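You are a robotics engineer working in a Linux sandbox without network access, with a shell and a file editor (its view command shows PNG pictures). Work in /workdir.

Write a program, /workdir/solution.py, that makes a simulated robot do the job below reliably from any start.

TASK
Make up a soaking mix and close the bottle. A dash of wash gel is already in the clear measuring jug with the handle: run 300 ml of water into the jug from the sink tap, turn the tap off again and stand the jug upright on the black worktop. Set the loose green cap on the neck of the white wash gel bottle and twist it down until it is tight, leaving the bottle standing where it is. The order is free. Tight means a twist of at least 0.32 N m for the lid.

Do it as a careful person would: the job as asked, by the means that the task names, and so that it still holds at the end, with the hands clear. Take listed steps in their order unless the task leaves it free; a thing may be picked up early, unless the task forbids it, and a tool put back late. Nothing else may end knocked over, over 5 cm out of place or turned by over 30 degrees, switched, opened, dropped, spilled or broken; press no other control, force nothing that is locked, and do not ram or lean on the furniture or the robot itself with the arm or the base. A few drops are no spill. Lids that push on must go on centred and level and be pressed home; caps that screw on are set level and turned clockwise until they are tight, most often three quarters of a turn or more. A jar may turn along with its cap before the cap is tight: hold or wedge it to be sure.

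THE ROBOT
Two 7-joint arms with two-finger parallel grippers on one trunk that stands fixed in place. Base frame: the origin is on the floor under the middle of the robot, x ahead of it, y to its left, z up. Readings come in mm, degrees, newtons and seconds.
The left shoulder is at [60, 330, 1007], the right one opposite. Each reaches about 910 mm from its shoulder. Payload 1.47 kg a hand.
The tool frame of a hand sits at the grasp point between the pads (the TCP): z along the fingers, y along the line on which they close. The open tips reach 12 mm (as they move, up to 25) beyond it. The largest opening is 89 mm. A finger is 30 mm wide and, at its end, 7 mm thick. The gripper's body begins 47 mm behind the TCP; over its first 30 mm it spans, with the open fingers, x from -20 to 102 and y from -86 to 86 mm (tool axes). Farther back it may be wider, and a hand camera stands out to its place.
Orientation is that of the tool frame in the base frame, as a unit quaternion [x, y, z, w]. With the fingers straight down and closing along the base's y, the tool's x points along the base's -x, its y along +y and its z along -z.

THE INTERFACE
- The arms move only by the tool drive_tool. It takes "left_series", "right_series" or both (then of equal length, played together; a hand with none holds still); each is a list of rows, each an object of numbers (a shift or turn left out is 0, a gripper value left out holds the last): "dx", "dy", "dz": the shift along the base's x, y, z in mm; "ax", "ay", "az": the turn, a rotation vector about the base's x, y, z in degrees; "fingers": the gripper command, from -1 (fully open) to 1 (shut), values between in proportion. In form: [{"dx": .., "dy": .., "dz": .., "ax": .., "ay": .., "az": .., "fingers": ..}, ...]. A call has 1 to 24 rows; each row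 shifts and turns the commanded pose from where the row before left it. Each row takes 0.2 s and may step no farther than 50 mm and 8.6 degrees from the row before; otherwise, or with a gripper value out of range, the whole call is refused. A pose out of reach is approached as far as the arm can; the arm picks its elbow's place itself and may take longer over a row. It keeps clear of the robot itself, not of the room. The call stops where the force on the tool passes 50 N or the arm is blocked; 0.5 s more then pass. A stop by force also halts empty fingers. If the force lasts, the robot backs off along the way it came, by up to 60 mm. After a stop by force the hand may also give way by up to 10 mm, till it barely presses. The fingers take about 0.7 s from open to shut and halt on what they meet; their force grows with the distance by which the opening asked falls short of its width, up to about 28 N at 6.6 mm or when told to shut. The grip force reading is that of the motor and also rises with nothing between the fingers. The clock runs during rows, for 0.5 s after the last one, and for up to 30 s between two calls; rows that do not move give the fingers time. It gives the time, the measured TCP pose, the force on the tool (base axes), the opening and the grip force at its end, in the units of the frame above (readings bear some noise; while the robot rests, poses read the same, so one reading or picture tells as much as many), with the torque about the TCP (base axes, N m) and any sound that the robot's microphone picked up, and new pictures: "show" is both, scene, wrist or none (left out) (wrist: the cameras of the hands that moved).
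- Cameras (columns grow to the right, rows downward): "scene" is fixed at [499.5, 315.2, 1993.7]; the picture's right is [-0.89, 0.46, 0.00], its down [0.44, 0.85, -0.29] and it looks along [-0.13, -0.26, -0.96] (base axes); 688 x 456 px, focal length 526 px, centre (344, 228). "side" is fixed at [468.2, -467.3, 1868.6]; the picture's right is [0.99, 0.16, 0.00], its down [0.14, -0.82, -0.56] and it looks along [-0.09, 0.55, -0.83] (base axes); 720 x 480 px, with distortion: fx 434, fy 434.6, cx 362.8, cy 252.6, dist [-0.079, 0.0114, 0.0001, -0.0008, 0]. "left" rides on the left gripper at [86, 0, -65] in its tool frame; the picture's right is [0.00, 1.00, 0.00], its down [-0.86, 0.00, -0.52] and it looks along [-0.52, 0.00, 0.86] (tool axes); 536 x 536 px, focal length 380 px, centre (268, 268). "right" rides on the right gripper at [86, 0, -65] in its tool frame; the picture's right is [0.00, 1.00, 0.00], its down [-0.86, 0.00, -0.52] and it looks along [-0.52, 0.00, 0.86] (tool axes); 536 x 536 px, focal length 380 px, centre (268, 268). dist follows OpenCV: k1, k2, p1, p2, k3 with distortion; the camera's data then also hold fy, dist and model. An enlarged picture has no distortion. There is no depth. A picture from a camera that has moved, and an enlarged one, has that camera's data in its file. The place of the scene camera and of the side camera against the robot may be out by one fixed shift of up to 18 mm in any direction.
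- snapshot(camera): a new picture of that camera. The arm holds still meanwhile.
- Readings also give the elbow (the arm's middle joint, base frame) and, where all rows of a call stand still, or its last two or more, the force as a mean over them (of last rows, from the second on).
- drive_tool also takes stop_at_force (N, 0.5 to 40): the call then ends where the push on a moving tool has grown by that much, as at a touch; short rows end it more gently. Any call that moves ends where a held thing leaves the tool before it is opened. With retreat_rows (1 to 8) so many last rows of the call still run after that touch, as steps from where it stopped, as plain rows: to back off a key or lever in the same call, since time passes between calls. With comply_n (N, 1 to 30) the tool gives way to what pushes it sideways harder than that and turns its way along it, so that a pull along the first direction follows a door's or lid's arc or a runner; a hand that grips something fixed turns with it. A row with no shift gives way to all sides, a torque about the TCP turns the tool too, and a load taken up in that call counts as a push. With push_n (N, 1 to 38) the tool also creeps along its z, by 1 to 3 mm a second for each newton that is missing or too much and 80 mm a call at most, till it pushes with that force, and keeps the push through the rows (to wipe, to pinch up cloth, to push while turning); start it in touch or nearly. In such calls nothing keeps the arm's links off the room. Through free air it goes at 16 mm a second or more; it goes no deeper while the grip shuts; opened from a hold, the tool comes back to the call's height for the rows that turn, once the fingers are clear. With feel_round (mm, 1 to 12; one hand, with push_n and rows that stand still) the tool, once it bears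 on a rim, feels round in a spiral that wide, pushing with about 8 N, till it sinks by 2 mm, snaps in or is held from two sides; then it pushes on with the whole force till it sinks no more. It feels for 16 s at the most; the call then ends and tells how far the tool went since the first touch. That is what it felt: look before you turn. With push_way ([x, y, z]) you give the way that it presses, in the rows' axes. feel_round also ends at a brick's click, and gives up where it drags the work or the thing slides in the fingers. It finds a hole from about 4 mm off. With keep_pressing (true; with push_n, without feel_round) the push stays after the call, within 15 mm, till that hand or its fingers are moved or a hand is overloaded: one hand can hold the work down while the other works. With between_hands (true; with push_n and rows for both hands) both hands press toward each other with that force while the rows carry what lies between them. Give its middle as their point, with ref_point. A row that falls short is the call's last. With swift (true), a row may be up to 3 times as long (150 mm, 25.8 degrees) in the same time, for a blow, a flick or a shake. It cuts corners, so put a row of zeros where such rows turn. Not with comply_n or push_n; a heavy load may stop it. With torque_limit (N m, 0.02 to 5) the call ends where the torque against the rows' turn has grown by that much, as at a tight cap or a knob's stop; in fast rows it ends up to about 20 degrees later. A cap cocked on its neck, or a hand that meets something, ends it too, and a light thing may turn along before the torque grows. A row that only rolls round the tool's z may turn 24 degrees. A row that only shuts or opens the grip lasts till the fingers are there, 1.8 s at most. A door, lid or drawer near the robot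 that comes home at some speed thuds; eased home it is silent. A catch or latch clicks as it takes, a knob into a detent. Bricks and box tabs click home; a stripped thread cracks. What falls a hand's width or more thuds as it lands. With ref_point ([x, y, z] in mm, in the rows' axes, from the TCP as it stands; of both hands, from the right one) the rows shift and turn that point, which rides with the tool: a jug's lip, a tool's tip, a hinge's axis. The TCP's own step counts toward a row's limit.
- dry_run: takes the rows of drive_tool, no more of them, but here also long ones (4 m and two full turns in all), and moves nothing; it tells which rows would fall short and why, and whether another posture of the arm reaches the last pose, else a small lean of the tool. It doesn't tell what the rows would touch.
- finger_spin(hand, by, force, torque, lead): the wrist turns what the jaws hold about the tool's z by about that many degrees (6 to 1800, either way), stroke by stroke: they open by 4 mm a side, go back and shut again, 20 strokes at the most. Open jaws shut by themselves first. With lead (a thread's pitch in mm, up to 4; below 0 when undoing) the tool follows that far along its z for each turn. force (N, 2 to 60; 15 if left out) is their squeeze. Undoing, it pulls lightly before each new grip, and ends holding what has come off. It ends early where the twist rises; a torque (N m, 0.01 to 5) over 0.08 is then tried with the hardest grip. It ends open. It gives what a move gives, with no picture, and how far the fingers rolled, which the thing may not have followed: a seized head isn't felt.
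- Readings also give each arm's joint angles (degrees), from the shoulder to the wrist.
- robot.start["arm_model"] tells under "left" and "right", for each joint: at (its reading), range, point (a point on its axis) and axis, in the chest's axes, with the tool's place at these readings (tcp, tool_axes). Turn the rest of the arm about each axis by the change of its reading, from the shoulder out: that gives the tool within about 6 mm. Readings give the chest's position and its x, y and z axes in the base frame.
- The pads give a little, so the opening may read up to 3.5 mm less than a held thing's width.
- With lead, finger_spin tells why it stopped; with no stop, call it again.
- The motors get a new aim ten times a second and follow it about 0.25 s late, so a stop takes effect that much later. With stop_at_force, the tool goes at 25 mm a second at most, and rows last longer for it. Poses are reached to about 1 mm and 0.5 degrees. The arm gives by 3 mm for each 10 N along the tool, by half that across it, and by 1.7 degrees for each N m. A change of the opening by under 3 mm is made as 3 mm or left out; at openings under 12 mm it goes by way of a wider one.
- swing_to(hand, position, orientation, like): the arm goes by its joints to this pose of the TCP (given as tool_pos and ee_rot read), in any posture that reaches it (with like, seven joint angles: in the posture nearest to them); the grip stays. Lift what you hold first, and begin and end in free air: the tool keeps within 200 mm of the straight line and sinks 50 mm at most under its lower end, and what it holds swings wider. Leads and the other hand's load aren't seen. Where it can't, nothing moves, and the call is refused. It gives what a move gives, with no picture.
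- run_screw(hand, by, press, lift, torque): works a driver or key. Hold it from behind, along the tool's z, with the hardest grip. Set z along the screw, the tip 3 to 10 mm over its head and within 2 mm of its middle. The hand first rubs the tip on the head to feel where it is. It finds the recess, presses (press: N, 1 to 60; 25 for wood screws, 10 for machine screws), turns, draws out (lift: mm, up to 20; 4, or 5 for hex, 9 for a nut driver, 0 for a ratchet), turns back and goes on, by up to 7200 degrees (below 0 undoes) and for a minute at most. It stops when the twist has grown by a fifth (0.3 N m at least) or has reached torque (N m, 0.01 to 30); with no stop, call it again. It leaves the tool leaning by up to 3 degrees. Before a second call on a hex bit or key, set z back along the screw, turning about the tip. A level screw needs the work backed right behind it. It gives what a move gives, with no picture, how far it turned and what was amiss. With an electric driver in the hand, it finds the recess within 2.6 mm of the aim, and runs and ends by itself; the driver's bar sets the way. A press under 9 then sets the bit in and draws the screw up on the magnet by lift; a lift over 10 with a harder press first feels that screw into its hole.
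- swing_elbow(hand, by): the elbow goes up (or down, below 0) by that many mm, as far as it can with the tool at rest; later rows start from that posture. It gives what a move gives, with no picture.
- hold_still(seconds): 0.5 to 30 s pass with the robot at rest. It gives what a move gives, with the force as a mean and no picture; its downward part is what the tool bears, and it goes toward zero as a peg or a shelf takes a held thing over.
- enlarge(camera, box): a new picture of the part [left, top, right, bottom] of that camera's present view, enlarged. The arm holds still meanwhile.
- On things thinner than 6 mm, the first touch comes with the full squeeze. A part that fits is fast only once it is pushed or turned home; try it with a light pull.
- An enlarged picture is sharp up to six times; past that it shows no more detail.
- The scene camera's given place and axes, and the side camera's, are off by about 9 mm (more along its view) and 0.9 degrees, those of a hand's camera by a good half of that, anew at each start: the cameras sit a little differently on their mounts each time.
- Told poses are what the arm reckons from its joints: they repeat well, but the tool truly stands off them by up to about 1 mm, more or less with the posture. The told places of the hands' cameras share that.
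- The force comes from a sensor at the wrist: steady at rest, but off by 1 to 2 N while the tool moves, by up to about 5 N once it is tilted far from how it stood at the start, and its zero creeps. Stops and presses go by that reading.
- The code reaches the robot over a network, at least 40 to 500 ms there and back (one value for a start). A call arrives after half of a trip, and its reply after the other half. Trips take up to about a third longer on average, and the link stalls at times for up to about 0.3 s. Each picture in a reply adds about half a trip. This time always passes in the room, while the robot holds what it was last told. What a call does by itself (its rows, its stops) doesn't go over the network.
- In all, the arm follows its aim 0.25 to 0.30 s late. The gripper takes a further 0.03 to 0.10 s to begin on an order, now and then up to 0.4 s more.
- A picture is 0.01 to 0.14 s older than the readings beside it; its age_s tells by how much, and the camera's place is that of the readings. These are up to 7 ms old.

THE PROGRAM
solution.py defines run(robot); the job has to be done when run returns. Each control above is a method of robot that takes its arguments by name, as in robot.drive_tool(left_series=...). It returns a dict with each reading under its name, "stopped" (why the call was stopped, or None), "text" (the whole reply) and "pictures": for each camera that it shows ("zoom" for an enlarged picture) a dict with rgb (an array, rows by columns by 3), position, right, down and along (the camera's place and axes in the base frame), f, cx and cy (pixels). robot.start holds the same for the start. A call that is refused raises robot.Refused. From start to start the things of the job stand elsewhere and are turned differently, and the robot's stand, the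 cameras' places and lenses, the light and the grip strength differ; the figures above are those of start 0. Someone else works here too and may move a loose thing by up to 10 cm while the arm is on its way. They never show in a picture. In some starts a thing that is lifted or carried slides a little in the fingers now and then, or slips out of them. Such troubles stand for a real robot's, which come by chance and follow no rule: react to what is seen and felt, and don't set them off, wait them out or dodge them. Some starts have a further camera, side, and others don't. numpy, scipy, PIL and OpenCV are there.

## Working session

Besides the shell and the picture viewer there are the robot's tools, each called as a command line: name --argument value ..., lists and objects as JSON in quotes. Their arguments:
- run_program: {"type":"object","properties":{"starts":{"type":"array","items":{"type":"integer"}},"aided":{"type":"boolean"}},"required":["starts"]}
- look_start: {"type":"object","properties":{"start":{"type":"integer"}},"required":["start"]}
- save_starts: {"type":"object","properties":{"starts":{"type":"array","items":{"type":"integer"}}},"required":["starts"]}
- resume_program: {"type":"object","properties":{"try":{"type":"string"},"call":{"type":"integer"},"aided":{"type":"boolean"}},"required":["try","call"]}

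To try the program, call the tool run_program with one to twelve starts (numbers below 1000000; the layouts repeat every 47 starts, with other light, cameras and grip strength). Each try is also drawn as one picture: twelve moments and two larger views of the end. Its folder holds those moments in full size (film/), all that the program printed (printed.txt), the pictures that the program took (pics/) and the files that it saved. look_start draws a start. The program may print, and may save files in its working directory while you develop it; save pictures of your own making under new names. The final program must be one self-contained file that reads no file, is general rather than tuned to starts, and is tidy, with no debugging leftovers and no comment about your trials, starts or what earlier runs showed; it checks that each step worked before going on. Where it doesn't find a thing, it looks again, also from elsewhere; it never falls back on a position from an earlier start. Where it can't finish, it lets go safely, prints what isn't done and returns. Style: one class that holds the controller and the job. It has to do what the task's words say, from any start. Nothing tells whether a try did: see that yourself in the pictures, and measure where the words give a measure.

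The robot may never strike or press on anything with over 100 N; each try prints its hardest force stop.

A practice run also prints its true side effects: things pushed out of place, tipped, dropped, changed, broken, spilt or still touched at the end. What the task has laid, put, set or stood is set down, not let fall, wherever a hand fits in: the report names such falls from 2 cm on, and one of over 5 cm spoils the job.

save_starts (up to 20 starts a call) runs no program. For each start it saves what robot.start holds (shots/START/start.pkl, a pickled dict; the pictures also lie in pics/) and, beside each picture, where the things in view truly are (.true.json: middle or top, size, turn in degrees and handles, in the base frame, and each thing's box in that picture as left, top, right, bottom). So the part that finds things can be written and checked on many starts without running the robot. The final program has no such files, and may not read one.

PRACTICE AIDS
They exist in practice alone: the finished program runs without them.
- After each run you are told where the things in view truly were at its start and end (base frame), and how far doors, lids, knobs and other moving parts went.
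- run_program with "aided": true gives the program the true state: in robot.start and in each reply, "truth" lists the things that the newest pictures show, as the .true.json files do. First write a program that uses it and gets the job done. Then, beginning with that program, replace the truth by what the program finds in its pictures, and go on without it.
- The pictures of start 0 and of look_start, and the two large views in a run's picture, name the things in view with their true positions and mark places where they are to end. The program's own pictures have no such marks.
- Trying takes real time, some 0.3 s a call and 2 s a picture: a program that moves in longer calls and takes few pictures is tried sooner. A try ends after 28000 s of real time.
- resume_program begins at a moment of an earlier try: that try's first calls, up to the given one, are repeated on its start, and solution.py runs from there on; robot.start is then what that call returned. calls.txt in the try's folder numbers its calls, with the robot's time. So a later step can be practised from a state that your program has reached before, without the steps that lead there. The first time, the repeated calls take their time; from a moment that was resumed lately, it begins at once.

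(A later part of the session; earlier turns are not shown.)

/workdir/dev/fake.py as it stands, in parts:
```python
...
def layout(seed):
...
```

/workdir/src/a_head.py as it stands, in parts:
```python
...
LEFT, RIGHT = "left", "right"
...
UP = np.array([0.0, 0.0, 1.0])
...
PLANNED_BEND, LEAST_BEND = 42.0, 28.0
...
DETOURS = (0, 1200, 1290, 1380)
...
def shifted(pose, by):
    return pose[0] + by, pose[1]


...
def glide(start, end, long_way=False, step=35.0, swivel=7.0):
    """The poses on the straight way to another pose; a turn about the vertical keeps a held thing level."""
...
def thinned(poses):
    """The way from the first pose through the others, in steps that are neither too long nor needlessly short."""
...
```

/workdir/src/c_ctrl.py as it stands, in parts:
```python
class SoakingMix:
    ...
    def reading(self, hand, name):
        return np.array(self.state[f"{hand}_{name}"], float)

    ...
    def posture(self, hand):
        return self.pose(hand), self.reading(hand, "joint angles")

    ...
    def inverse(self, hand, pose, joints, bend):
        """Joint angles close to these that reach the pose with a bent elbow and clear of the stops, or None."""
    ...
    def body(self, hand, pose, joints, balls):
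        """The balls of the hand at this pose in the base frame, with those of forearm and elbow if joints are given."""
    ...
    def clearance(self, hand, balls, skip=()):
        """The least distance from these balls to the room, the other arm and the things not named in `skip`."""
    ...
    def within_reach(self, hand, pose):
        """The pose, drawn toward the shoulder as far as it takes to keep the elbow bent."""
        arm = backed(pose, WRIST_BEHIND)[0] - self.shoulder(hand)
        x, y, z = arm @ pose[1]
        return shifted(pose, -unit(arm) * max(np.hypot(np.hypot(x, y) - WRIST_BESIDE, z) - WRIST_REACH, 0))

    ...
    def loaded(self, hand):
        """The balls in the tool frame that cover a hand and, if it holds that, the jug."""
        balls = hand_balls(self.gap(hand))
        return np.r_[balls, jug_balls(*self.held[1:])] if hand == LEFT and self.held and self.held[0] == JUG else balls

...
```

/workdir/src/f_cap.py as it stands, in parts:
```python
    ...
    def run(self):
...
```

```bash
cd /workdir && for d in runs/028_start{4,47,49,50,53,57,62,64} runs/026_start{9,11}; do echo $d $(grep -E "^ *[0-9.]+ r n=[0-9]+   \[54[4-9]\.[0-9], -3[78]" $d/log.txt | sed -E 's/^ *([0-9.]+).* q (\[[^]]*\]).*/\2/' | tr -d ' '); done; cat > /tmp/v.py <<'E'
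import sys;sys.argv=['x'];__name__='x'
import os;os.environ['FLIP']="(400,130,1300),(-45,-45)"
exec(open('/workdir/dev/fake.py').read())
class F(Fake):
    def travel(s,hand,goal,*a):
        try:
            super().travel(hand,goal,*a)
            if hand==RIGHT: print(goal[0].round(),s.reading(hand,'joint angles').round())
        except RuntimeError:
            post=s.posture(hand);balls=s.loaded(hand)
            print('FAIL',hand,post[0][0].round(),post[1].round(),'goal',goal[0].round(),'ends',[s.clearance(hand,s.body(hand,*e,balls)) for e in (post,(goal,None))])
            for lw,h in itertools.product((False,),DETOURS):
                st,en=[shifted(p,UP*max(h-p[0][2],0)) for p in (post[0],goal)]
                poses=glide(st,en,lw)
                if h: poses=thinned([post[0]]+[s.within_reach(hand,p) for p in glide(post[0],st)+poses+glide(en,goal)]+[goal])
                q=post[1];out=[]
                for p in poses:
                    q=s.inverse(hand,p,q,LEAST_BEND)
                    if q is None: out.append('IK');break
                    b=s.body(hand,p,q,balls);c=[s.clearance(hand,x[None]) for x in b];out.append('%d@%d'%(min(c),np.argmin(c)-len(b)))
                print(lw,h,' '.join(out[:40]),q)
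            raise SystemExit
for seed in (21,50,35,71):
    try: F(layout(seed),seed%20).run()
    except SystemExit: pass
E
python3 /tmp/v.py | cut -c1-260
```

```text
runs/028_start4 [2,-20,-16,100,29,61,-28] [0,-20,-14,100,30,62,-29] [-1,-20,-13,100,31,62,-30]
runs/028_start47 [12,-21,-22,100,24,60,-25] [7,-21,-19,100,27,60,-27] [10,-21,-21,100,25,60,-26]
runs/028_start49 [20,-23,-28,100,20,59,-23] [17,-22,-26,100,21,59,-24] [22,-23,-29,100,18,59,-22]
runs/028_start50 [5,-20,-18,100,28,61,-28] [2,-20,-15,100,29,61,-28] [2,-20,-15,100,29,61,-28]
runs/028_start53 [4,-20,-16,100,27,61,-27] [0,-20,-14,100,30,62,-29] [0,-20,-14,100,30,62,-29]
runs/028_start57 [24,-24,-30,100,17,58,-21] [24,-24,-30,101,17,58,-21] [38,-28,-39,101,7,56,-14]
runs/028_start62 [8,-21,-20,101,26,60,-27] [5,-20,-18,100,28,61,-28] [2,-20,-16,100,29,62,-29]
runs/028_start64 [9,-21,-20,100,26,60,-27] [7,-21,-19,100,27,60,-27] [8,-21,-19,101,26,60,-27]
runs/026_start9 [1,-20,-15,100,30,62,-28] [-2,-20,-13,100,31,62,-30] [-2,-20,-13,100,30,62,-30]
runs/026_start11 [32,-26,-35,101,12,57,-18] [32,-26,-35,101,12,57,-18] [30,-26,-34,101,13,57,-18]
[ 456. -254. 1323.] [ 11. -37.   2. 110.  -7.  61.  15.]
[ 547. -377. 1315.] [ 27. -25. -32. 101.  16.  58. -20.]
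[ 636. -288. 1038.] [ 42.  11. -59. 116.  84.  68. -42.]
[ 456. -254. 1323.] [ 26. -37.  -6. 110. -17.  63.  23.]
[ 400.   22. 1300.] [ 47. -25. -19. 123.  88.  59.  34.]
[400. 114. 978.] [ 68.  18. -19.  94.   6.  70.  -4.]
FAIL right [400. 114. 997.] [ 68.  17. -19.  91.   6.  73.  -4.] goal [ 456. -254. 1323.] ends [np.float64(43.39965323405215), np.float64(124.19164937924387)]
False 0 62@-39 85@-35 110@-35 132@-2 106@-2 83@-2 63@-2 46@-2 32@-2 22@-2 14@-2 8@-2 4@-2 3@-2 3@-2 [ 47.28412325 -39.03557258 -16.00598261 108.90218781 -31.69230524
  68.18405403  33.31754229]
False 1200 76@-39 109@-39 142@-39 150@-40 147@-42 157@-42 160@-42 162@-42 162@-3 140@-2 110@-2 83@-2 60@-2 40@-2 25@-2 13@-2 3@-2 -2@-2 [ 50.49717257 -39.5994688  -17.37908566 108.68713265 -33.86499077
  69.26594189  34.78284616]
False 1290 74@-39 106@-39 139@-39 150@-40 146@-42 154@-42 161@-46 162@-46 162@-3 162@-3 162@-3 143@-46 130@-46 123@-46 90@-2 61@-2 38@-2 20@-2 5@-2 -4@-2 [ 51.74355659 -39.83444061 -17.8949984  108.60166031 -34.70786088
  69.7079517   35.34621364]
False 1380 77@-39 111@-39 145@-39 150@-41 149@-42 159@-42 161@-46 162@-3 162@-3 162@-3 159@-46 143@-46 129@-46 118@-46 108@-46 107@-2 75@-2 50@-2 30@-2 14@-2 2@-2 -8@-2 [ 53.94005197 -40.26813879 -18.78038021 108.4459208  -36.19055607
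  70.51804267  36.33075535]
[ 456. -254. 1323.] [  7. -37.   4. 110.  -4.  61.  13.]
[ 547. -377. 1315.] [ 22. -23. -29. 101.  19.  58. -22.]
[ 736. -288. 1038.] [ 20.  29. -40.  93.  89.  73. -35.]
[ 456. -254. 1323.] [ 26. -37.  -6. 110. -17.  63.  23.]
[ 400.   22. 1300.] [ 48. -25. -19. 123.  88.  59.  34.]
[460. 114. 978.] [ 67.  27. -26.  82.  12.  74.  -7.]
FAIL right [460. 114. 997.] [ 67.  27. -26.  79.  12.  77.  -7.] goal [ 456. -254. 1323.] ends [np.float64(43.39965323405216), np.float64(199.13575418142509)]
False 0 63@-35 85@-35 110@-35 137@-35 126@-2 99@-2 75@-2 54@-2 38@-2 24@-2 13@-2 5@-2 0@-2 -4@-2 -7@-2 [ 53.20346556 -40.10669434 -18.45624977 108.45100291 -35.67799962
  70.2915391   36.00007819]
False 1200 76@-39 109@-39 142@-39 162@-3 162@-3 162@-3 162@-3 162@-3 162@-3 162@-3 128@-2 96@-2 69@-2 45@-2 26@-2 10@-2 -1@-2 -11@-2 [ 55.6997946  -40.62260029 -19.43548762 108.27194742 -37.36375176
  71.24506667  37.11107588]
False 1290 74@-39 106@-39 139@-39 162@-3 162@-3 162@-3 162@-3 162@-3 162@-3 162@-3 162@-3 162@-3 142@-2 102@-2 69@-2 41@-2 18@-2 0@-2 -13@-2 [ 57.32250392 -40.97760796 -20.0488081  108.1535147  -38.46006382
  71.89312705  37.82654228]
False 1380 77@-39 111@-39 145@-39 162@-3 162@-3 162@-3 162@-3 162@-3 162@-3 162@-3 162@-3 162@-3 162@-3 162@-3 151@-2 119@-2 82@-2 52@-2 28@-2 -4@-2 -15@-2 [ 58.80272658 -41.31287525 -20.59219885 108.04209805 -39.45817877
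  72.50407806  38.47298351]
[ 456. -254. 1323.] [ -0. -37.   8. 111.   1.  61.  10.]
[ 547. -377. 1315.] [ 14. -22. -24. 100.  23.  59. -25.]
[ 636. -338. 1038.] [ 18.  11. -41. 113.  79.  72. -42.]
[ 456. -254. 1323.] [ 12. -36.   2. 110.  -8.  61.  16.]
FAIL right [ 456. -254. 1323.] [ 12. -36.   2. 110.  -8.  61.  16.] goal [ 400.   22. 1300.] ends [np.float64(124.19173560482227), np.float64(-20.407877235125852)]
False 0 119@-46 114@-46 109@-46 115@-46 109@-39 96@-39 85@-39 74@-39 66@-39 58@-26 42@-22 25@-22 11@-22 6@-22 0@-22 -11@-26 -20@-26 [ 36.64207085 -23.40329686 -11.18145028 122.83248164  90.49219448
  63.30699096  34.02586521]
False 1200 119@-46 114@-46 109@-46 115@-46 109@-39 96@-39 85@-39 74@-39 66@-39 58@-26 42@-22 25@-22 11@-22 6@-22 0@-22 -11@-26 -20@-26 [ 36.64207085 -23.40329686 -11.18145028 122.83248164  90.49219448
  63.30699096  34.02586521]
False 1290 119@-46 114@-46 109@-46 115@-46 109@-39 96@-39 85@-39 74@-39 66@-39 58@-26 42@-22 25@-22 11@-22 6@-22 0@-22 -11@-26 -20@-26 [ 36.64207085 -23.40329686 -11.18145028 122.83248164  90.49219448
  63.30699096  34.02586521]
False 1380 124@-46 119@-46 114@-46 109@-46 105@-46 101@-46 97@-46 95@-46 95@-46 87@-39 74@-39 61@-39 49@-39 32@-26 13@-26 -4@-26 -20@-26 -43@-26 -25@-25 -20@-26 [ 30.91609358 -23.04485602  -6.94936431 122.84314662  91.83735053
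  65.4120804   34.06417138]
[ 456. -254. 1323.] [ 15. -36.  -0. 110. -10.  62.  18.]
[ 547. -377. 1315.] [ 32. -26. -35. 101.  12.  57. -18.]
[ 736. -388. 1038.] [ 15.  41. -54.  84.  96.  91. -36.]
[ 456. -254. 1323.] [ 30. -37.  -8. 110. -20.  64.  25.]
FAIL right [ 456. -254. 1323.] [ 30. -37.  -8. 110. -20.  64.  25.] goal [ 400.   22. 1300.] ends [np.float64(138.89032848849723), np.float64(-1.0845702185623267)]
False 0 139@-2 140@-2 130@-39 115@-39 101@-39 88@-39 76@-35 63@-35 51@-35 39@-35 29@-35 21@-35 15@-35 12@-35 12@-34 11@-34 -1@-46 [ 59.99663659 -27.01759192 -27.6600971  122.89678669  83.91339487
  53.66046911  34.56354695]
False 1200 139@-2 140@-2 130@-39 115@-39 101@-39 88@-39 76@-35 63@-35 51@-35 39@-35 29@-35 21@-35 15@-35 12@-35 12@-34 11@-34 -1@-46 [ 59.99663659 -27.01759192 -27.6600971  122.89678669  83.91339487
  53.66046911  34.56354695]
False 1290 139@-2 140@-2 130@-39 115@-39 101@-39 88@-39 76@-35 63@-35 51@-35 39@-35 29@-35 21@-35 15@-35 12@-35 12@-34 11@-34 -1@-46 [ 59.99663659 -27.01759192 -27.6600971  122.89678669  83.91339487
  53.66046911  34.56354695]
False 1380 145@-2 155@-2 151@-30 139@-39 125@-39 112@-39 100@-35 86@-35 74@-35 61@-35 50@-35 39@-35 30@-35 23@-35 13@-39 1@-39 -10@-39 -6@-39 6@-46 -1@-46 [ 51.59272586 -25.28266825 -21.95033581 122.8182971   86.52293428
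  57.412852    34.258273  ]
```

```bash
cd /workdir && ls && wc -l src/*.py && cat mk.sh && cat src/a_head.py
```

```text
__pycache__
dev
mk.sh
old
pics
runs
shots
solution.py
src
start0
  216 src/a_head.py
  162 src/b_see.py
  242 src/c_ctrl.py
  165 src/d_see.py
  126 src/e_jug.py
  326 src/f_cap.py
    4 src/z_run.py
 1241 total
#!/bin/bash
cd /workdir
cat src/[a-z]_*.py "$@" > solution.py && python3 -m py_compile solution.py
"""Runs 300 ml of tap water into the measuring jug and screws the cap onto the wash gel bottle.

Lengths are in mm, angles in degrees, forces in N and torques in N m. A pose is a pair (place, axes).
"""
import itertools

import cv2
import numpy as np
from scipy.spatial.transform import Rotation

LEFT, RIGHT = "left", "right"
JUG, BOTTLE, CAPPED, CAP, CUP, TAP = "jug", "bottle", "capped bottle", "cap", "cup", "tap"
UP = np.array([0.0, 0.0, 1.0])

# The job.
WATER, WATER_TOLERANCE, WATER_WEIGHT = 300.0, 8.0, 0.00981
LEVER_LIFT, LEVER_PRESS, FOAM_TIME = 11.0, 4.0, 4.0
TIGHT = 0.32
ATTEMPTS = 8
CARRY_HEIGHT = 32.0

# Capping: tilts of the hand, and the openings that go round the cap, hold it and let go of it. A bottle that only the
# worktop holds gets a part of the thread's three quarters of a turn from the fingers, and the rest from the palm.
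CAP_TILTS, CAP_APPROACH, CAP_WIDTHS, CAP_RELEASE = (0, 15, 25, 35, 45), 58, (34, 42), 52
FREE_TURN, PALM_PUSH = 225.0, 45.5

# Where the cap passes from hand to hand, and the roll of the left and the right hand there.
HANDOVER, HANDOVER_ROLLS = np.array([400.0, 130.0, 1300.0]), (-45, -45)

# The robot: the widest opening, how far the arm gives for each newton and how far it may give at rest, and in the
# tool frame the place of the force sensor and a hand camera's place and axes (right, down, along).
ROW_TIME, OPEN, GIVE, MOST_GIVE = 0.2, 88.8, 0.85, 35.0
SENSOR_PLACE = np.array([0.0, 0.0, -165.0])
CAMERA_PLACE = np.array([86.0, 0.0, -65.0])
CAMERA_AXES = np.array([[0.0, 1.0, 0.0], [-0.856, 0.0, -0.517], [-0.517, 0.0, 0.856]]).T

# The arm: the least bend of the elbow in a plan and in a move, the wrist's place behind and beside the TCP and its
# easy reach, and balls that cover forearm and elbow (from the wrist: along the forearm's axis, as a share of the way
# to the elbow, outward along the wrist's axis and along the elbow's, and the radius).
PLANNED_BEND, LEAST_BEND = 42.0, 28.0
WRIST_BEHIND, WRIST_BESIDE, WRIST_REACH = 247.0, 76.0, 628.0
FOREARM = np.array([(along, 0, 0, 0, 50) for along in range(0, 343, 57)]
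                   + [(along, 0, 50, 0, 50) for along in (0, 60, 120)]
                   + [(0, 1, 0, 0, 60), (0, 1, 0, 82, 54), (275, 0, 0, 82, 54)])

# In the tool frame: the middle of the palm's edge, and the edges of an open finger that the hand's camera sees.
PALM_EDGE = np.array([-19.0, 0.0, -47.0])
FINGER_EDGES = np.array([((-14.7, 44.4, -22), (-14.7, 44.4, 7)), ((-9, 44.5, 11.4), (10, 44.5, 11.4)),
                         ((14, 47, 11.9), (14, 50.5, 11.9)), ((15, 51.7, 9), (15, 51.7, 1)),
                         ((15, 52.25, -3.5), (15, 52.7, -14))])

# The least heights of the ways between two poses.
DETOURS = (0, 1200, 1290, 1380)

# Where the hand cameras look from (eye, target and facing), in rounds; a later round is for what is still missing.
SINK_VIEWS = [[((470, -260, 1430), (600, -230, 920), 0), ((560, -400, 1420), (690, -240, 920), 15)],
              [((430, -150, 1430), (640, -260, 920), 0), ((430, -420, 1430), (620, -300, 920), 25)]]
WORKTOP_VIEWS = [[((420, 380, 1420), (450, 390, 920), 0), ((580, 390, 1390), (630, 400, 920), 0),
                  ((580, 130, 1390), (630, 100, 920), -20), ((420, 110, 1420), (450, 80, 920), -20)],
                 [((450, 0, 1400), (540, -60, 920), -40), ((600, 260, 1380), (790, 250, 920), 0),
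                  ((380, 250, 1420), (390, 250, 920), 0), ((420, 540, 1410), (450, 620, 920), 20),
                  ((570, 520, 1380), (700, 620, 920), 20)]]
PARKING = {LEFT: WORKTOP_VIEWS[0][0], RIGHT: SINK_VIEWS[0][0]}

# The loose things: radii, and heights above the floor as they stand on the worktop.
WORKTOP = 920.0
JUG_RADIUS, JUG_TOP, JUG_SLOPE, GEL_LEVEL = 52.5, 1050.0, 0.061, 925.0
JUG_HANDLE = [((55, 0, 1030), (90, 0, 1030), 8), ((90, 0, 1030), (90, 0, 955), 8)]
BOTTLE_RADIUS, BOTTLE_SHOULDER, COLLAR_RADIUS, COLLAR_TOP = 33.0, 1050.0, 18.0, 1100.0
MOUTH_RADIUS, NECK_RADIUS, NECK_TOP, CAPPED_TOP = 14.6, 15.4, 1118.0, 1123.0
CAP_RADIUS, CAP_HEIGHT, CAP_OVERLAP = 19.0, 16.0, 9.5
CUP_RADIUS, CUP_TOP = 30.0, 990.0

# The sink unit in its own frame: the origin is on the floor under the tap, and x points to the back wall.
SINK_TOP, SINK, BASIN = 922.0, (-367, 99, -282, 184), (-335, -61, -245, 147)
SPOUT = (-217, -22, 1124)
LEVER_PIVOT, LEVER_GRIP = (0, -59, 992), (-69, -59, 1008)
LEVER_GRIP_AXES = Rotation.from_euler("yx", (30, -120), degrees=True).as_matrix()
TAP_BEND = [(-108.5 * (1 - np.cos(a)), -11 * (1 - np.cos(a)), 1130 + 104 * np.sin(a)) for a in np.linspace(0, np.pi, 7)]
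TAP_RODS = [((0, 0, 920), (0, 0, 1030), 22), ((0, 0, 1030), TAP_BEND[0], 12), ((0, 0, 992), (0, -52, 992), 20),
            ((0, -59, 1000), (-83, -59, 1008), 12)] + [(a, b, 12) for a, b in zip(TAP_BEND, TAP_BEND[1:])]
SOAP_DISH, SOAP_RADIUS = (20, -155, 990), 62.0
WORKTOP_FRONT, BACK_WALL, SIDE_WALL, SHELF_FRONT, SHELF_BOTTOM = -460.0, 109.0, -394.0, -131.0, 1560.0
STANDS = {LEFT: [(x, y, 0) for x in range(-340, 1, 40) for y in range(360, 881, 40)],
          RIGHT: [(x, y, 0) for x in range(-380, -139, 40) for y in range(250, 451, 40)]}


def unit(v):
    v = np.asarray(v, float)
    return v / np.maximum(np.linalg.norm(v, axis=-1, keepdims=True), 1e-9)


def heading(angle):
    """The level unit vector (or vectors) at this azimuth."""
    a = np.radians(angle)
    return np.stack([np.cos(a), np.sin(a), np.zeros_like(a)], -1)


def azimuth(v):
    return float(np.degrees(np.arctan2(v[1], v[0])))


def wrap(angle):
    return (angle + 180) % 360 - 180


def turn(vector):
    """The rotation matrix of a rotation vector."""
    return cv2.Rodrigues(np.radians(np.asarray(vector, float)))[0]


def turn_between(start, end):
    """The rotation vector that takes one orientation to another."""
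    return Rotation.from_matrix(end @ start.T).as_rotvec(degrees=True)


def placed(points, place):
    """Points of a thing's own frame in the base frame; the place is x, y and the turn about the vertical."""
    return np.asarray(points, float) @ turn(UP * place[2]).T + (place[0], place[1], 0)


def pose_of(place):
    return np.r_[place[:2], 0.0], turn(UP * place[2])


def shifted(pose, by):
    return pose[0] + by, pose[1]


def backed(pose, by):
    """The pose drawn back along its fingers."""
    return shifted(pose, -by * pose[1][:, 2])


def swivelled(pose, centre, rotation):
    """The pose after a turn about a point."""
    return centre + turn(rotation) @ (pose[0] - centre), turn(rotation) @ pose[1]


def leaning(facing, tilt):
    """A tool that points down with its camera on the side `facing`, its tips swung that way by `tilt`."""
    return turn(UP * facing) @ turn((0, -tilt, 0)) @ np.diag([1.0, -1.0, -1.0])


def looking(eye, target, facing):
    """The tool pose that has its camera at `eye`, aimed at `target`, with the picture's top toward `facing`."""
    along = unit(np.subtract(target, eye))
    down = unit(along * (along @ heading(facing)) - heading(facing))
    axes = np.array([np.cross(down, along), down, along]).T @ CAMERA_AXES.T
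    return np.asarray(eye, float) - axes @ CAMERA_PLACE, axes


def glide(start, end, long_way=False, step=35.0, swivel=7.0):
    """The poses on the straight way to another pose; a turn about the vertical keeps a held thing level."""
    (p0, a0), (p1, a1) = start, end
    twist = wrap(2 * azimuth(Rotation.from_matrix(a1 @ a0.T).as_quat()[:1:-1]))
    swing = turn_between(a0, turn(-UP * twist) @ a1)
    if long_way:
        twist -= np.copysign(360.0, twist)
    n = int(max(np.linalg.norm(p1 - p0) / step, np.hypot(np.linalg.norm(swing), twist) / swivel)) + 1
    return [(p0 + (p1 - p0) * t, turn(UP * twist * t) @ turn(swing * t) @ a0) for t in np.arange(1, n + 1) / n]


def rows_apart(start, end):
    """The distance between two poses, in the longest steps that a row may take with some margin."""
    return max(np.linalg.norm(end[0] - start[0]) / 44, np.linalg.norm(turn_between(start[1], end[1])) / 8)


def thinned(poses):
    """The way from the first pose through the others, in steps that are neither too long nor needlessly short."""
    way = poses[:1]
    for pose, following in zip(poses[1:], poses[2:] + [None]):
        if following is None or rows_apart(way[-1], following) > 1:
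            way += [pose] if rows_apart(way[-1], pose) <= 1 else glide(way[-1], pose)
    return way[1:]


def tip_depth(gap):
    """How far the finger tips reach past the TCP at this opening."""
    return np.sqrt(55.0 ** 2 - (gap / 2 - 9) ** 2) - 30.2


def hand_balls(gap):
    """Balls (x, y, z, radius) in the tool frame that cover the hand at this opening."""
    tip = tip_depth(gap)
    balls = [(93, 0, -82, 22), (62, 0, -106, 13), (-38, 0, -102, 25), (0, 0, -70, 28), (0, 0, -170, 52),
             (0, 0, -215, 46), (0, 0, -252, 46)]
    for side in (-1, 1):
        for x in (-10, 10):
            balls.append((x, side * (gap / 2 + 3.5), tip - 6, 6))
            balls += [(x, side * (gap / 2 + 6.5), tip - back, 7.5) for back in (19, 31, 43)]
        balls += [(0, side * (gap / 2 + 12), tip - 56, 15), (0, side * (42 + 0.38 * gap), -46 - 0.25 * gap, 13),
                  (0, side * 30, -70, 29), (0, side * 26, -100, 34), (0, side * 20, -128, 40)]
    return np.array(balls, float)


def surface_radius(level):
    """The radius of the liquid's surface where it has this height in the standing jug."""
    return JUG_RADIUS - (JUG_TOP - level) * JUG_SLOPE


def water_at(level):
    """The ml of water that raise the surface from the gel's level to this one."""
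    return np.pi * (surface_radius(level) ** 3 - surface_radius(GEL_LEVEL) ** 3) / (3000 * JUG_SLOPE)


def level_of(water):
    levels = np.arange(WORKTOP, JUG_TOP)
    return np.interp(water, water_at(levels), levels)


def jug_balls(place, grip):
    """Balls in the tool frame that cover the jug standing at `place` in a hand at the pose `grip`."""
    points = [heading(a) * (32 + z / 14) + UP * (WORKTOP + z) for a in range(0, 360, 45) for z in (15, 48, 82, 115)]
    points += [(85, 0, z) for z in (960, 985, 1010, 1030)]
    return np.c_[(placed(points, place) - grip[0]) @ grip[1], np.full(len(points), 15.0)]
```

```bash
cd /workdir && cat src/c_ctrl.py
```

```text
class SoakingMix:
    """The controller of both arms, and the job. A step that goes wrong raises RuntimeError."""

    def __init__(self, robot):
        self.robot = robot
        self.state = robot.start
        chest, chest_axes = np.array(self.state["chest position"]), np.array(self.state["chest axes"])
        self.arms = {hand: dict(at=np.array(m["at"]), limits=np.array(m["range"]).T,
                                points=chest + np.array(m["point"]) @ chest_axes,
                                axes=unit(np.array(m["axis"]) @ chest_axes),
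                                tcp=chest + np.array(m["tcp"]) @ chest_axes,
                                tool=(np.array(m["tool_axes"]) @ chest_axes).T)
                     for hand, m in robot.start["arm_model"].items()}
        self.mounts = {}        # of each hand's camera: its pose in the tool frame
        self.places = {}        # of each standing thing: x, y and its turn
        self.ways_out = {}      # of each hand that is at a thing: the opening and the shift (tool axes) that free it
        self.held = None        # what is carried: its name, where it stood, and the pose that took it
        self.carrier = LEFT     # the hand that carries it
        self.water = 0.0
        self.tare = 0.0         # the weight, in ml of water, that the left hand would bear with no water in the jug
        self.level_bias = 0.0   # how much too high the levels are seen in the held jug
        self.tap_is_shut = True
        self.may_hold_bottle = True
        self.cap_is_on = False
        self.cap_turn = 0.0     # how far the fingers have turned the cap since it was set on
        self.tightness = 0.0

    # ---- Readings and plain moves

    def reading(self, hand, name):
        return np.array(self.state[f"{hand}_{name}"], float)

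    def pose(self, hand):
        return self.reading(hand, "tool_pos"), Rotation.from_quat(self.reading(hand, "ee_rot")).as_matrix()

    def posture(self, hand):
        return self.pose(hand), self.reading(hand, "joint angles")

    def gap(self, hand):
        return float(self.reading(hand, "finger_gap"))

    def rest(self, seconds=0.5):
        self.state = self.robot.hold_still(seconds=seconds)

    @staticmethod
    def row(shift=(0, 0, 0), rotation=(0, 0, 0)):
        return dict(zip(("dx", "dy", "dz", "ax", "ay", "az"), map(float, (*shift, *rotation))))

    def drive(self, hand, rows, **options):
        """Plays rows of any number. Returns why they were stopped, or None."""
        for first in range(0, len(rows), 24):
            self.state = self.robot.drive_tool(**{f"{hand}_series": rows[first:first + 24]}, **options)
            if self.state["stopped"]:
                break
        return self.state["stopped"]

    def follow(self, hand, poses, **options):
        """Goes through these poses. Returns why it was stopped, or None."""
        poses = [self.pose(hand)] + list(poses)
        rows = [self.row(p1 - p0, turn_between(a0, a1)) for (p0, a0), (p1, a1) in zip(poses, poses[1:])]
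        return self.drive(hand, rows, **options)

    def move(self, hand, pose, step=15.0, **options):
        """Goes straight to a pose. Returns why it was stopped, or None."""
        return self.follow(hand, glide(self.pose(hand), pose, step=step), **options)

    def settle(self, hand, pose, within):
        """Trims the tool's place. Each move lands with some scatter, so only a part of the miss is taken up."""
        for _ in range(5):
            miss = pose[0] - self.pose(hand)[0]
            if np.linalg.norm(miss) < within:
                return
            self.drive(hand, [self.row(miss - unit(miss) * min(np.linalg.norm(miss) / 2, 0.6))])

    def reach_for(self, hand, pose, what):
        """Takes the open fingers straight to a pose at a thing, feeling for anything in the way."""
        start = self.pose(hand)[0]
        stopped = self.move(hand, pose, 5.0, stop_at_force=6.0)
        self.note_way_out(hand, self.gap(hand), start - self.pose(hand)[0])
        if stopped or np.linalg.norm(self.pose(hand)[0] - pose[0]) > 5:
            raise RuntimeError(f"the {hand} hand did not get to the {what}")
        self.settle(hand, pose, 1.0)

    def grasp(self, hand, what, narrowest, widest):
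        self.set_fingers(hand, 0)
        if not narrowest < self.gap(hand) < widest:
            raise RuntimeError(f"the fingers did not close on the {what}")

    def note_way_out(self, hand, gap, shift):
        self.ways_out[hand] = gap, shift @ self.pose(hand)[1]

    def withdraw(self, hand):
        """Opens a hand that is at a thing, and draws it out."""
        if hand in self.ways_out:
            gap, shift = self.ways_out.pop(hand)
            self.set_fingers(hand, gap)
            self.move(hand, shifted(self.pose(hand), self.pose(hand)[1] @ shift))

    def swivel(self, hand, centre, rotation, step, **options):
        """Turns the tool about a point, in one call. Returns why it was stopped, or None."""
        n = min(24, int(np.linalg.norm(rotation) / step) + 1)
        return self.drive(hand, [self.row(rotation=rotation / n)] * n,
                          ref_point=(centre - self.pose(hand)[0]).tolist(), **options)

    def set_fingers(self, hand, gap):
        self.drive(hand, [dict(fingers=float(np.clip(1 - 2 * gap / OPEN, -1, 1)))])

    # ---- Kinematics and planning

    def forward(self, hand, joints):
        """The tool's place and axes, and each joint's point and axis, at these joint angles."""
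        arm = self.arms[hand]
        rotation, shift, points, axes = np.eye(3), np.zeros(3), [], []
        for point, axis, angle in zip(arm["points"], arm["axes"], joints - arm["at"]):
            points.append(rotation @ point + shift)
            axes.append(rotation @ axis)
            rotation = rotation @ turn(axis * angle)
            shift = points[-1] - rotation @ point
        return rotation @ arm["tcp"] + shift, rotation @ arm["tool"], np.array(points), np.array(axes)

    def inverse(self, hand, pose, joints, bend):
        """Joint angles close to these that reach the pose with a bent elbow and clear of the stops, or None."""
        low, high = self.arms[hand]["limits"] + [[8], [-8]]
        low[3] = bend
        low, high, start = np.minimum(low, joints), np.maximum(high, joints), joints
        for _ in range(15):
            place, tool, points, axes = self.forward(hand, joints)
            miss = np.r_[(pose[0] - place) / 300, cv2.Rodrigues(pose[1] @ tool.T)[0].ravel()]
            if np.abs(miss).max() < 2e-3:
                return joints if np.abs(joints - start).max() < 35 else None
            jacobian = np.r_[np.cross(axes, place - points).T / 300, axes.T]
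            step = np.degrees(jacobian.T @ np.linalg.solve(jacobian @ jacobian.T + 5e-4 * np.eye(6), miss))
            joints = np.clip(joints + step * min(1, 20 / np.abs(step).max()), low, high)
        return None

    def shoulder(self, hand):
        return self.arms[hand]["points"][1]

    def body(self, hand, pose, joints, balls):
        """The balls of the hand at this pose in the base frame, with those of forearm and elbow if joints are given."""
        balls = np.c_[pose[0] + balls[:, :3] @ pose[1].T, balls[:, 3]]
        if joints is None:
            return balls
        _, _, points, axes = self.forward(hand, joints)
        forearm = points[3] - points[4]
        along, outward = unit(axes[4] * (axes[4] @ forearm)), 1 if hand == LEFT else -1
        centres = points[4] + FOREARM[:, :4] @ (along, forearm, outward * axes[5], outward * axes[3])
        return np.r_[balls, np.c_[centres, FOREARM[:, 4]]]

    def clearance(self, hand, balls, skip=()):
        """The least distance from these balls to the room, the other arm and the things not named in `skip`."""
        points, other = balls[:, :3], LEFT if hand == RIGHT else RIGHT
        rods = [(b[:3], b[:3], b[3]) for b in self.body(other, *self.posture(other), hand_balls(self.gap(other)))]
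        rods += [(self.shoulder(h) - 300 * UP, self.shoulder(h), 75) for h in (LEFT, RIGHT)]
        gaps, before_worktop = [], 0
        drums = {JUG: [(JUG_RADIUS + 2, JUG_TOP)], CUP: [(CUP_RADIUS, CUP_TOP)],
                 CAP: [(CAP_RADIUS, WORKTOP + CAP_HEIGHT)],
                 BOTTLE: [(BOTTLE_RADIUS, BOTTLE_SHOULDER + 15), (CAP_RADIUS + 3, NECK_TOP + 6)]}
        drums = [(self.places[name], *size) for name in drums if name in self.places and name not in skip
                 for size in drums[name]]
        for name, shape in ((JUG, JUG_HANDLE), (TAP, TAP_RODS)):
            if name in self.places:
                rods += [(*placed((a, b), self.places[name]), radius) for a, b, radius in shape]
        if TAP in self.places:
            x, y, z = ((points - placed((0, 0, 0), self.places[TAP])) @ turn(UP * self.places[TAP][2])).T
            gaps += [BACK_WALL - x, y - SIDE_WALL, np.maximum(SHELF_FRONT - x, SHELF_BOTTOM - z)]
            drums.append((placed(SOAP_DISH, self.places[TAP]), SOAP_RADIUS, SOAP_DISH[2]))
            before_worktop = np.maximum(WORKTOP_FRONT - x, 0)
        if WORKTOP not in skip:
            gaps.append(np.hypot(before_worktop, np.maximum(points[:, 2] - WORKTOP, 0)))
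        for place, radius, top in drums:
            beside = np.linalg.norm(points[:, :2] - place[:2], axis=1) - radius
            gaps.append(np.hypot(np.maximum(beside, 0), np.maximum(points[:, 2] - top, 0)))
        starts, ends, radii = map(np.array, zip(*rods))
        offsets, spans = points[:, None] - starts, ends - starts
        along = np.clip(np.sum(offsets * spans, 2) / np.maximum(np.sum(spans ** 2, 1), 1), 0, 1)
        gaps.append(np.min(np.linalg.norm(offsets - along[..., None] * spans, axis=2) - radii, 1))
        return np.min(np.min(gaps, 0) - balls[:, 3])

    def trace(self, hand, posture, poses, balls, skip=(), bend=PLANNED_BEND):
        """The posture at the end of these poses and the clearance along them; None and -inf if out of reach."""
        joints, bodies = posture[1], []
        for pose in poses:
            joints = self.inverse(hand, pose, joints, bend)
            if joints is None:
                return None, -np.inf
            bodies.append(self.body(hand, pose, joints, balls))
        return (poses[-1], joints), self.clearance(hand, np.concatenate(bodies), skip)

    def straight(self, hand, posture, goal, balls, skip=()):
        """The posture after a straight move, or None if that move is not free."""
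        if posture is None:
            return None
        end, room = self.trace(hand, posture, glide(posture[0], goal, step=20.0), balls, skip)
        return end if room > 6 else None

    def within_reach(self, hand, pose):
        """The pose, drawn toward the shoulder as far as it takes to keep the elbow bent."""
        arm = backed(pose, WRIST_BEHIND)[0] - self.shoulder(hand)
        x, y, z = arm @ pose[1]
        return shifted(pose, -unit(arm) * max(np.hypot(np.hypot(x, y) - WRIST_BESIDE, z) - WRIST_REACH, 0))

    def route(self, hand, posture, goal, balls, detours=DETOURS, bend=PLANNED_BEND):
        """The poses of a free way to the goal, direct or over the things, and the posture there; or two Nones."""
        best = None, None
        if posture is None or self.clearance(hand, self.body(hand, goal, None, balls)) < 0:
            return best
        ends = min(self.clearance(hand, self.body(hand, *end, balls)) for end in (posture, (goal, None)))
        most_room = min(6, ends - 2)
        for long_way, height in itertools.product((False, True), detours):
            start, end = [shifted(pose, UP * max(height - pose[0][2], 0)) for pose in (posture[0], goal)]
            poses = glide(start, end, long_way)
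            if height:
                poses = glide(posture[0], start) + poses + glide(end, goal)
                poses = thinned([posture[0]] + [self.within_reach(hand, pose) for pose in poses] + [goal])
            there, room = self.trace(hand, posture, poses, balls, bend=bend)
            if room > most_room:
                best, most_room = (poses, there), room
            if most_room > min(35, ends - 2) and best[0]:
                break
        return best

    def loaded(self, hand):
        """The balls in the tool frame that cover a hand and, if it holds that, the jug."""
        balls = hand_balls(self.gap(hand))
        return np.r_[balls, jug_balls(*self.held[1:])] if hand == LEFT and self.held and self.held[0] == JUG else balls

    def travel(self, hand, goal, detours=DETOURS):
        """Takes the hand, with what it carries, along a free way to the goal. If it is stopped, it goes back."""
        balls = self.loaded(hand)
        poses = (self.route(hand, self.posture(hand), goal, balls, detours)[0]
                 or self.route(hand, self.posture(hand), goal, balls, detours, LEAST_BEND)[0])
        if poses is None:
            raise RuntimeError(f"the {hand} hand finds no free way")
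        back = poses[::-1] + [self.pose(hand)]
        stopped = self.follow(hand, poses)
        if stopped or np.linalg.norm(self.pose(hand)[0] - goal[0]) > 10:
            nearest = np.argmin([rows_apart(self.pose(hand), pose) for pose in back])
            self.follow(hand, thinned([self.pose(hand)] + back[nearest:]))
            raise RuntimeError(f"the {hand} hand did not arrive: {stopped}")
```

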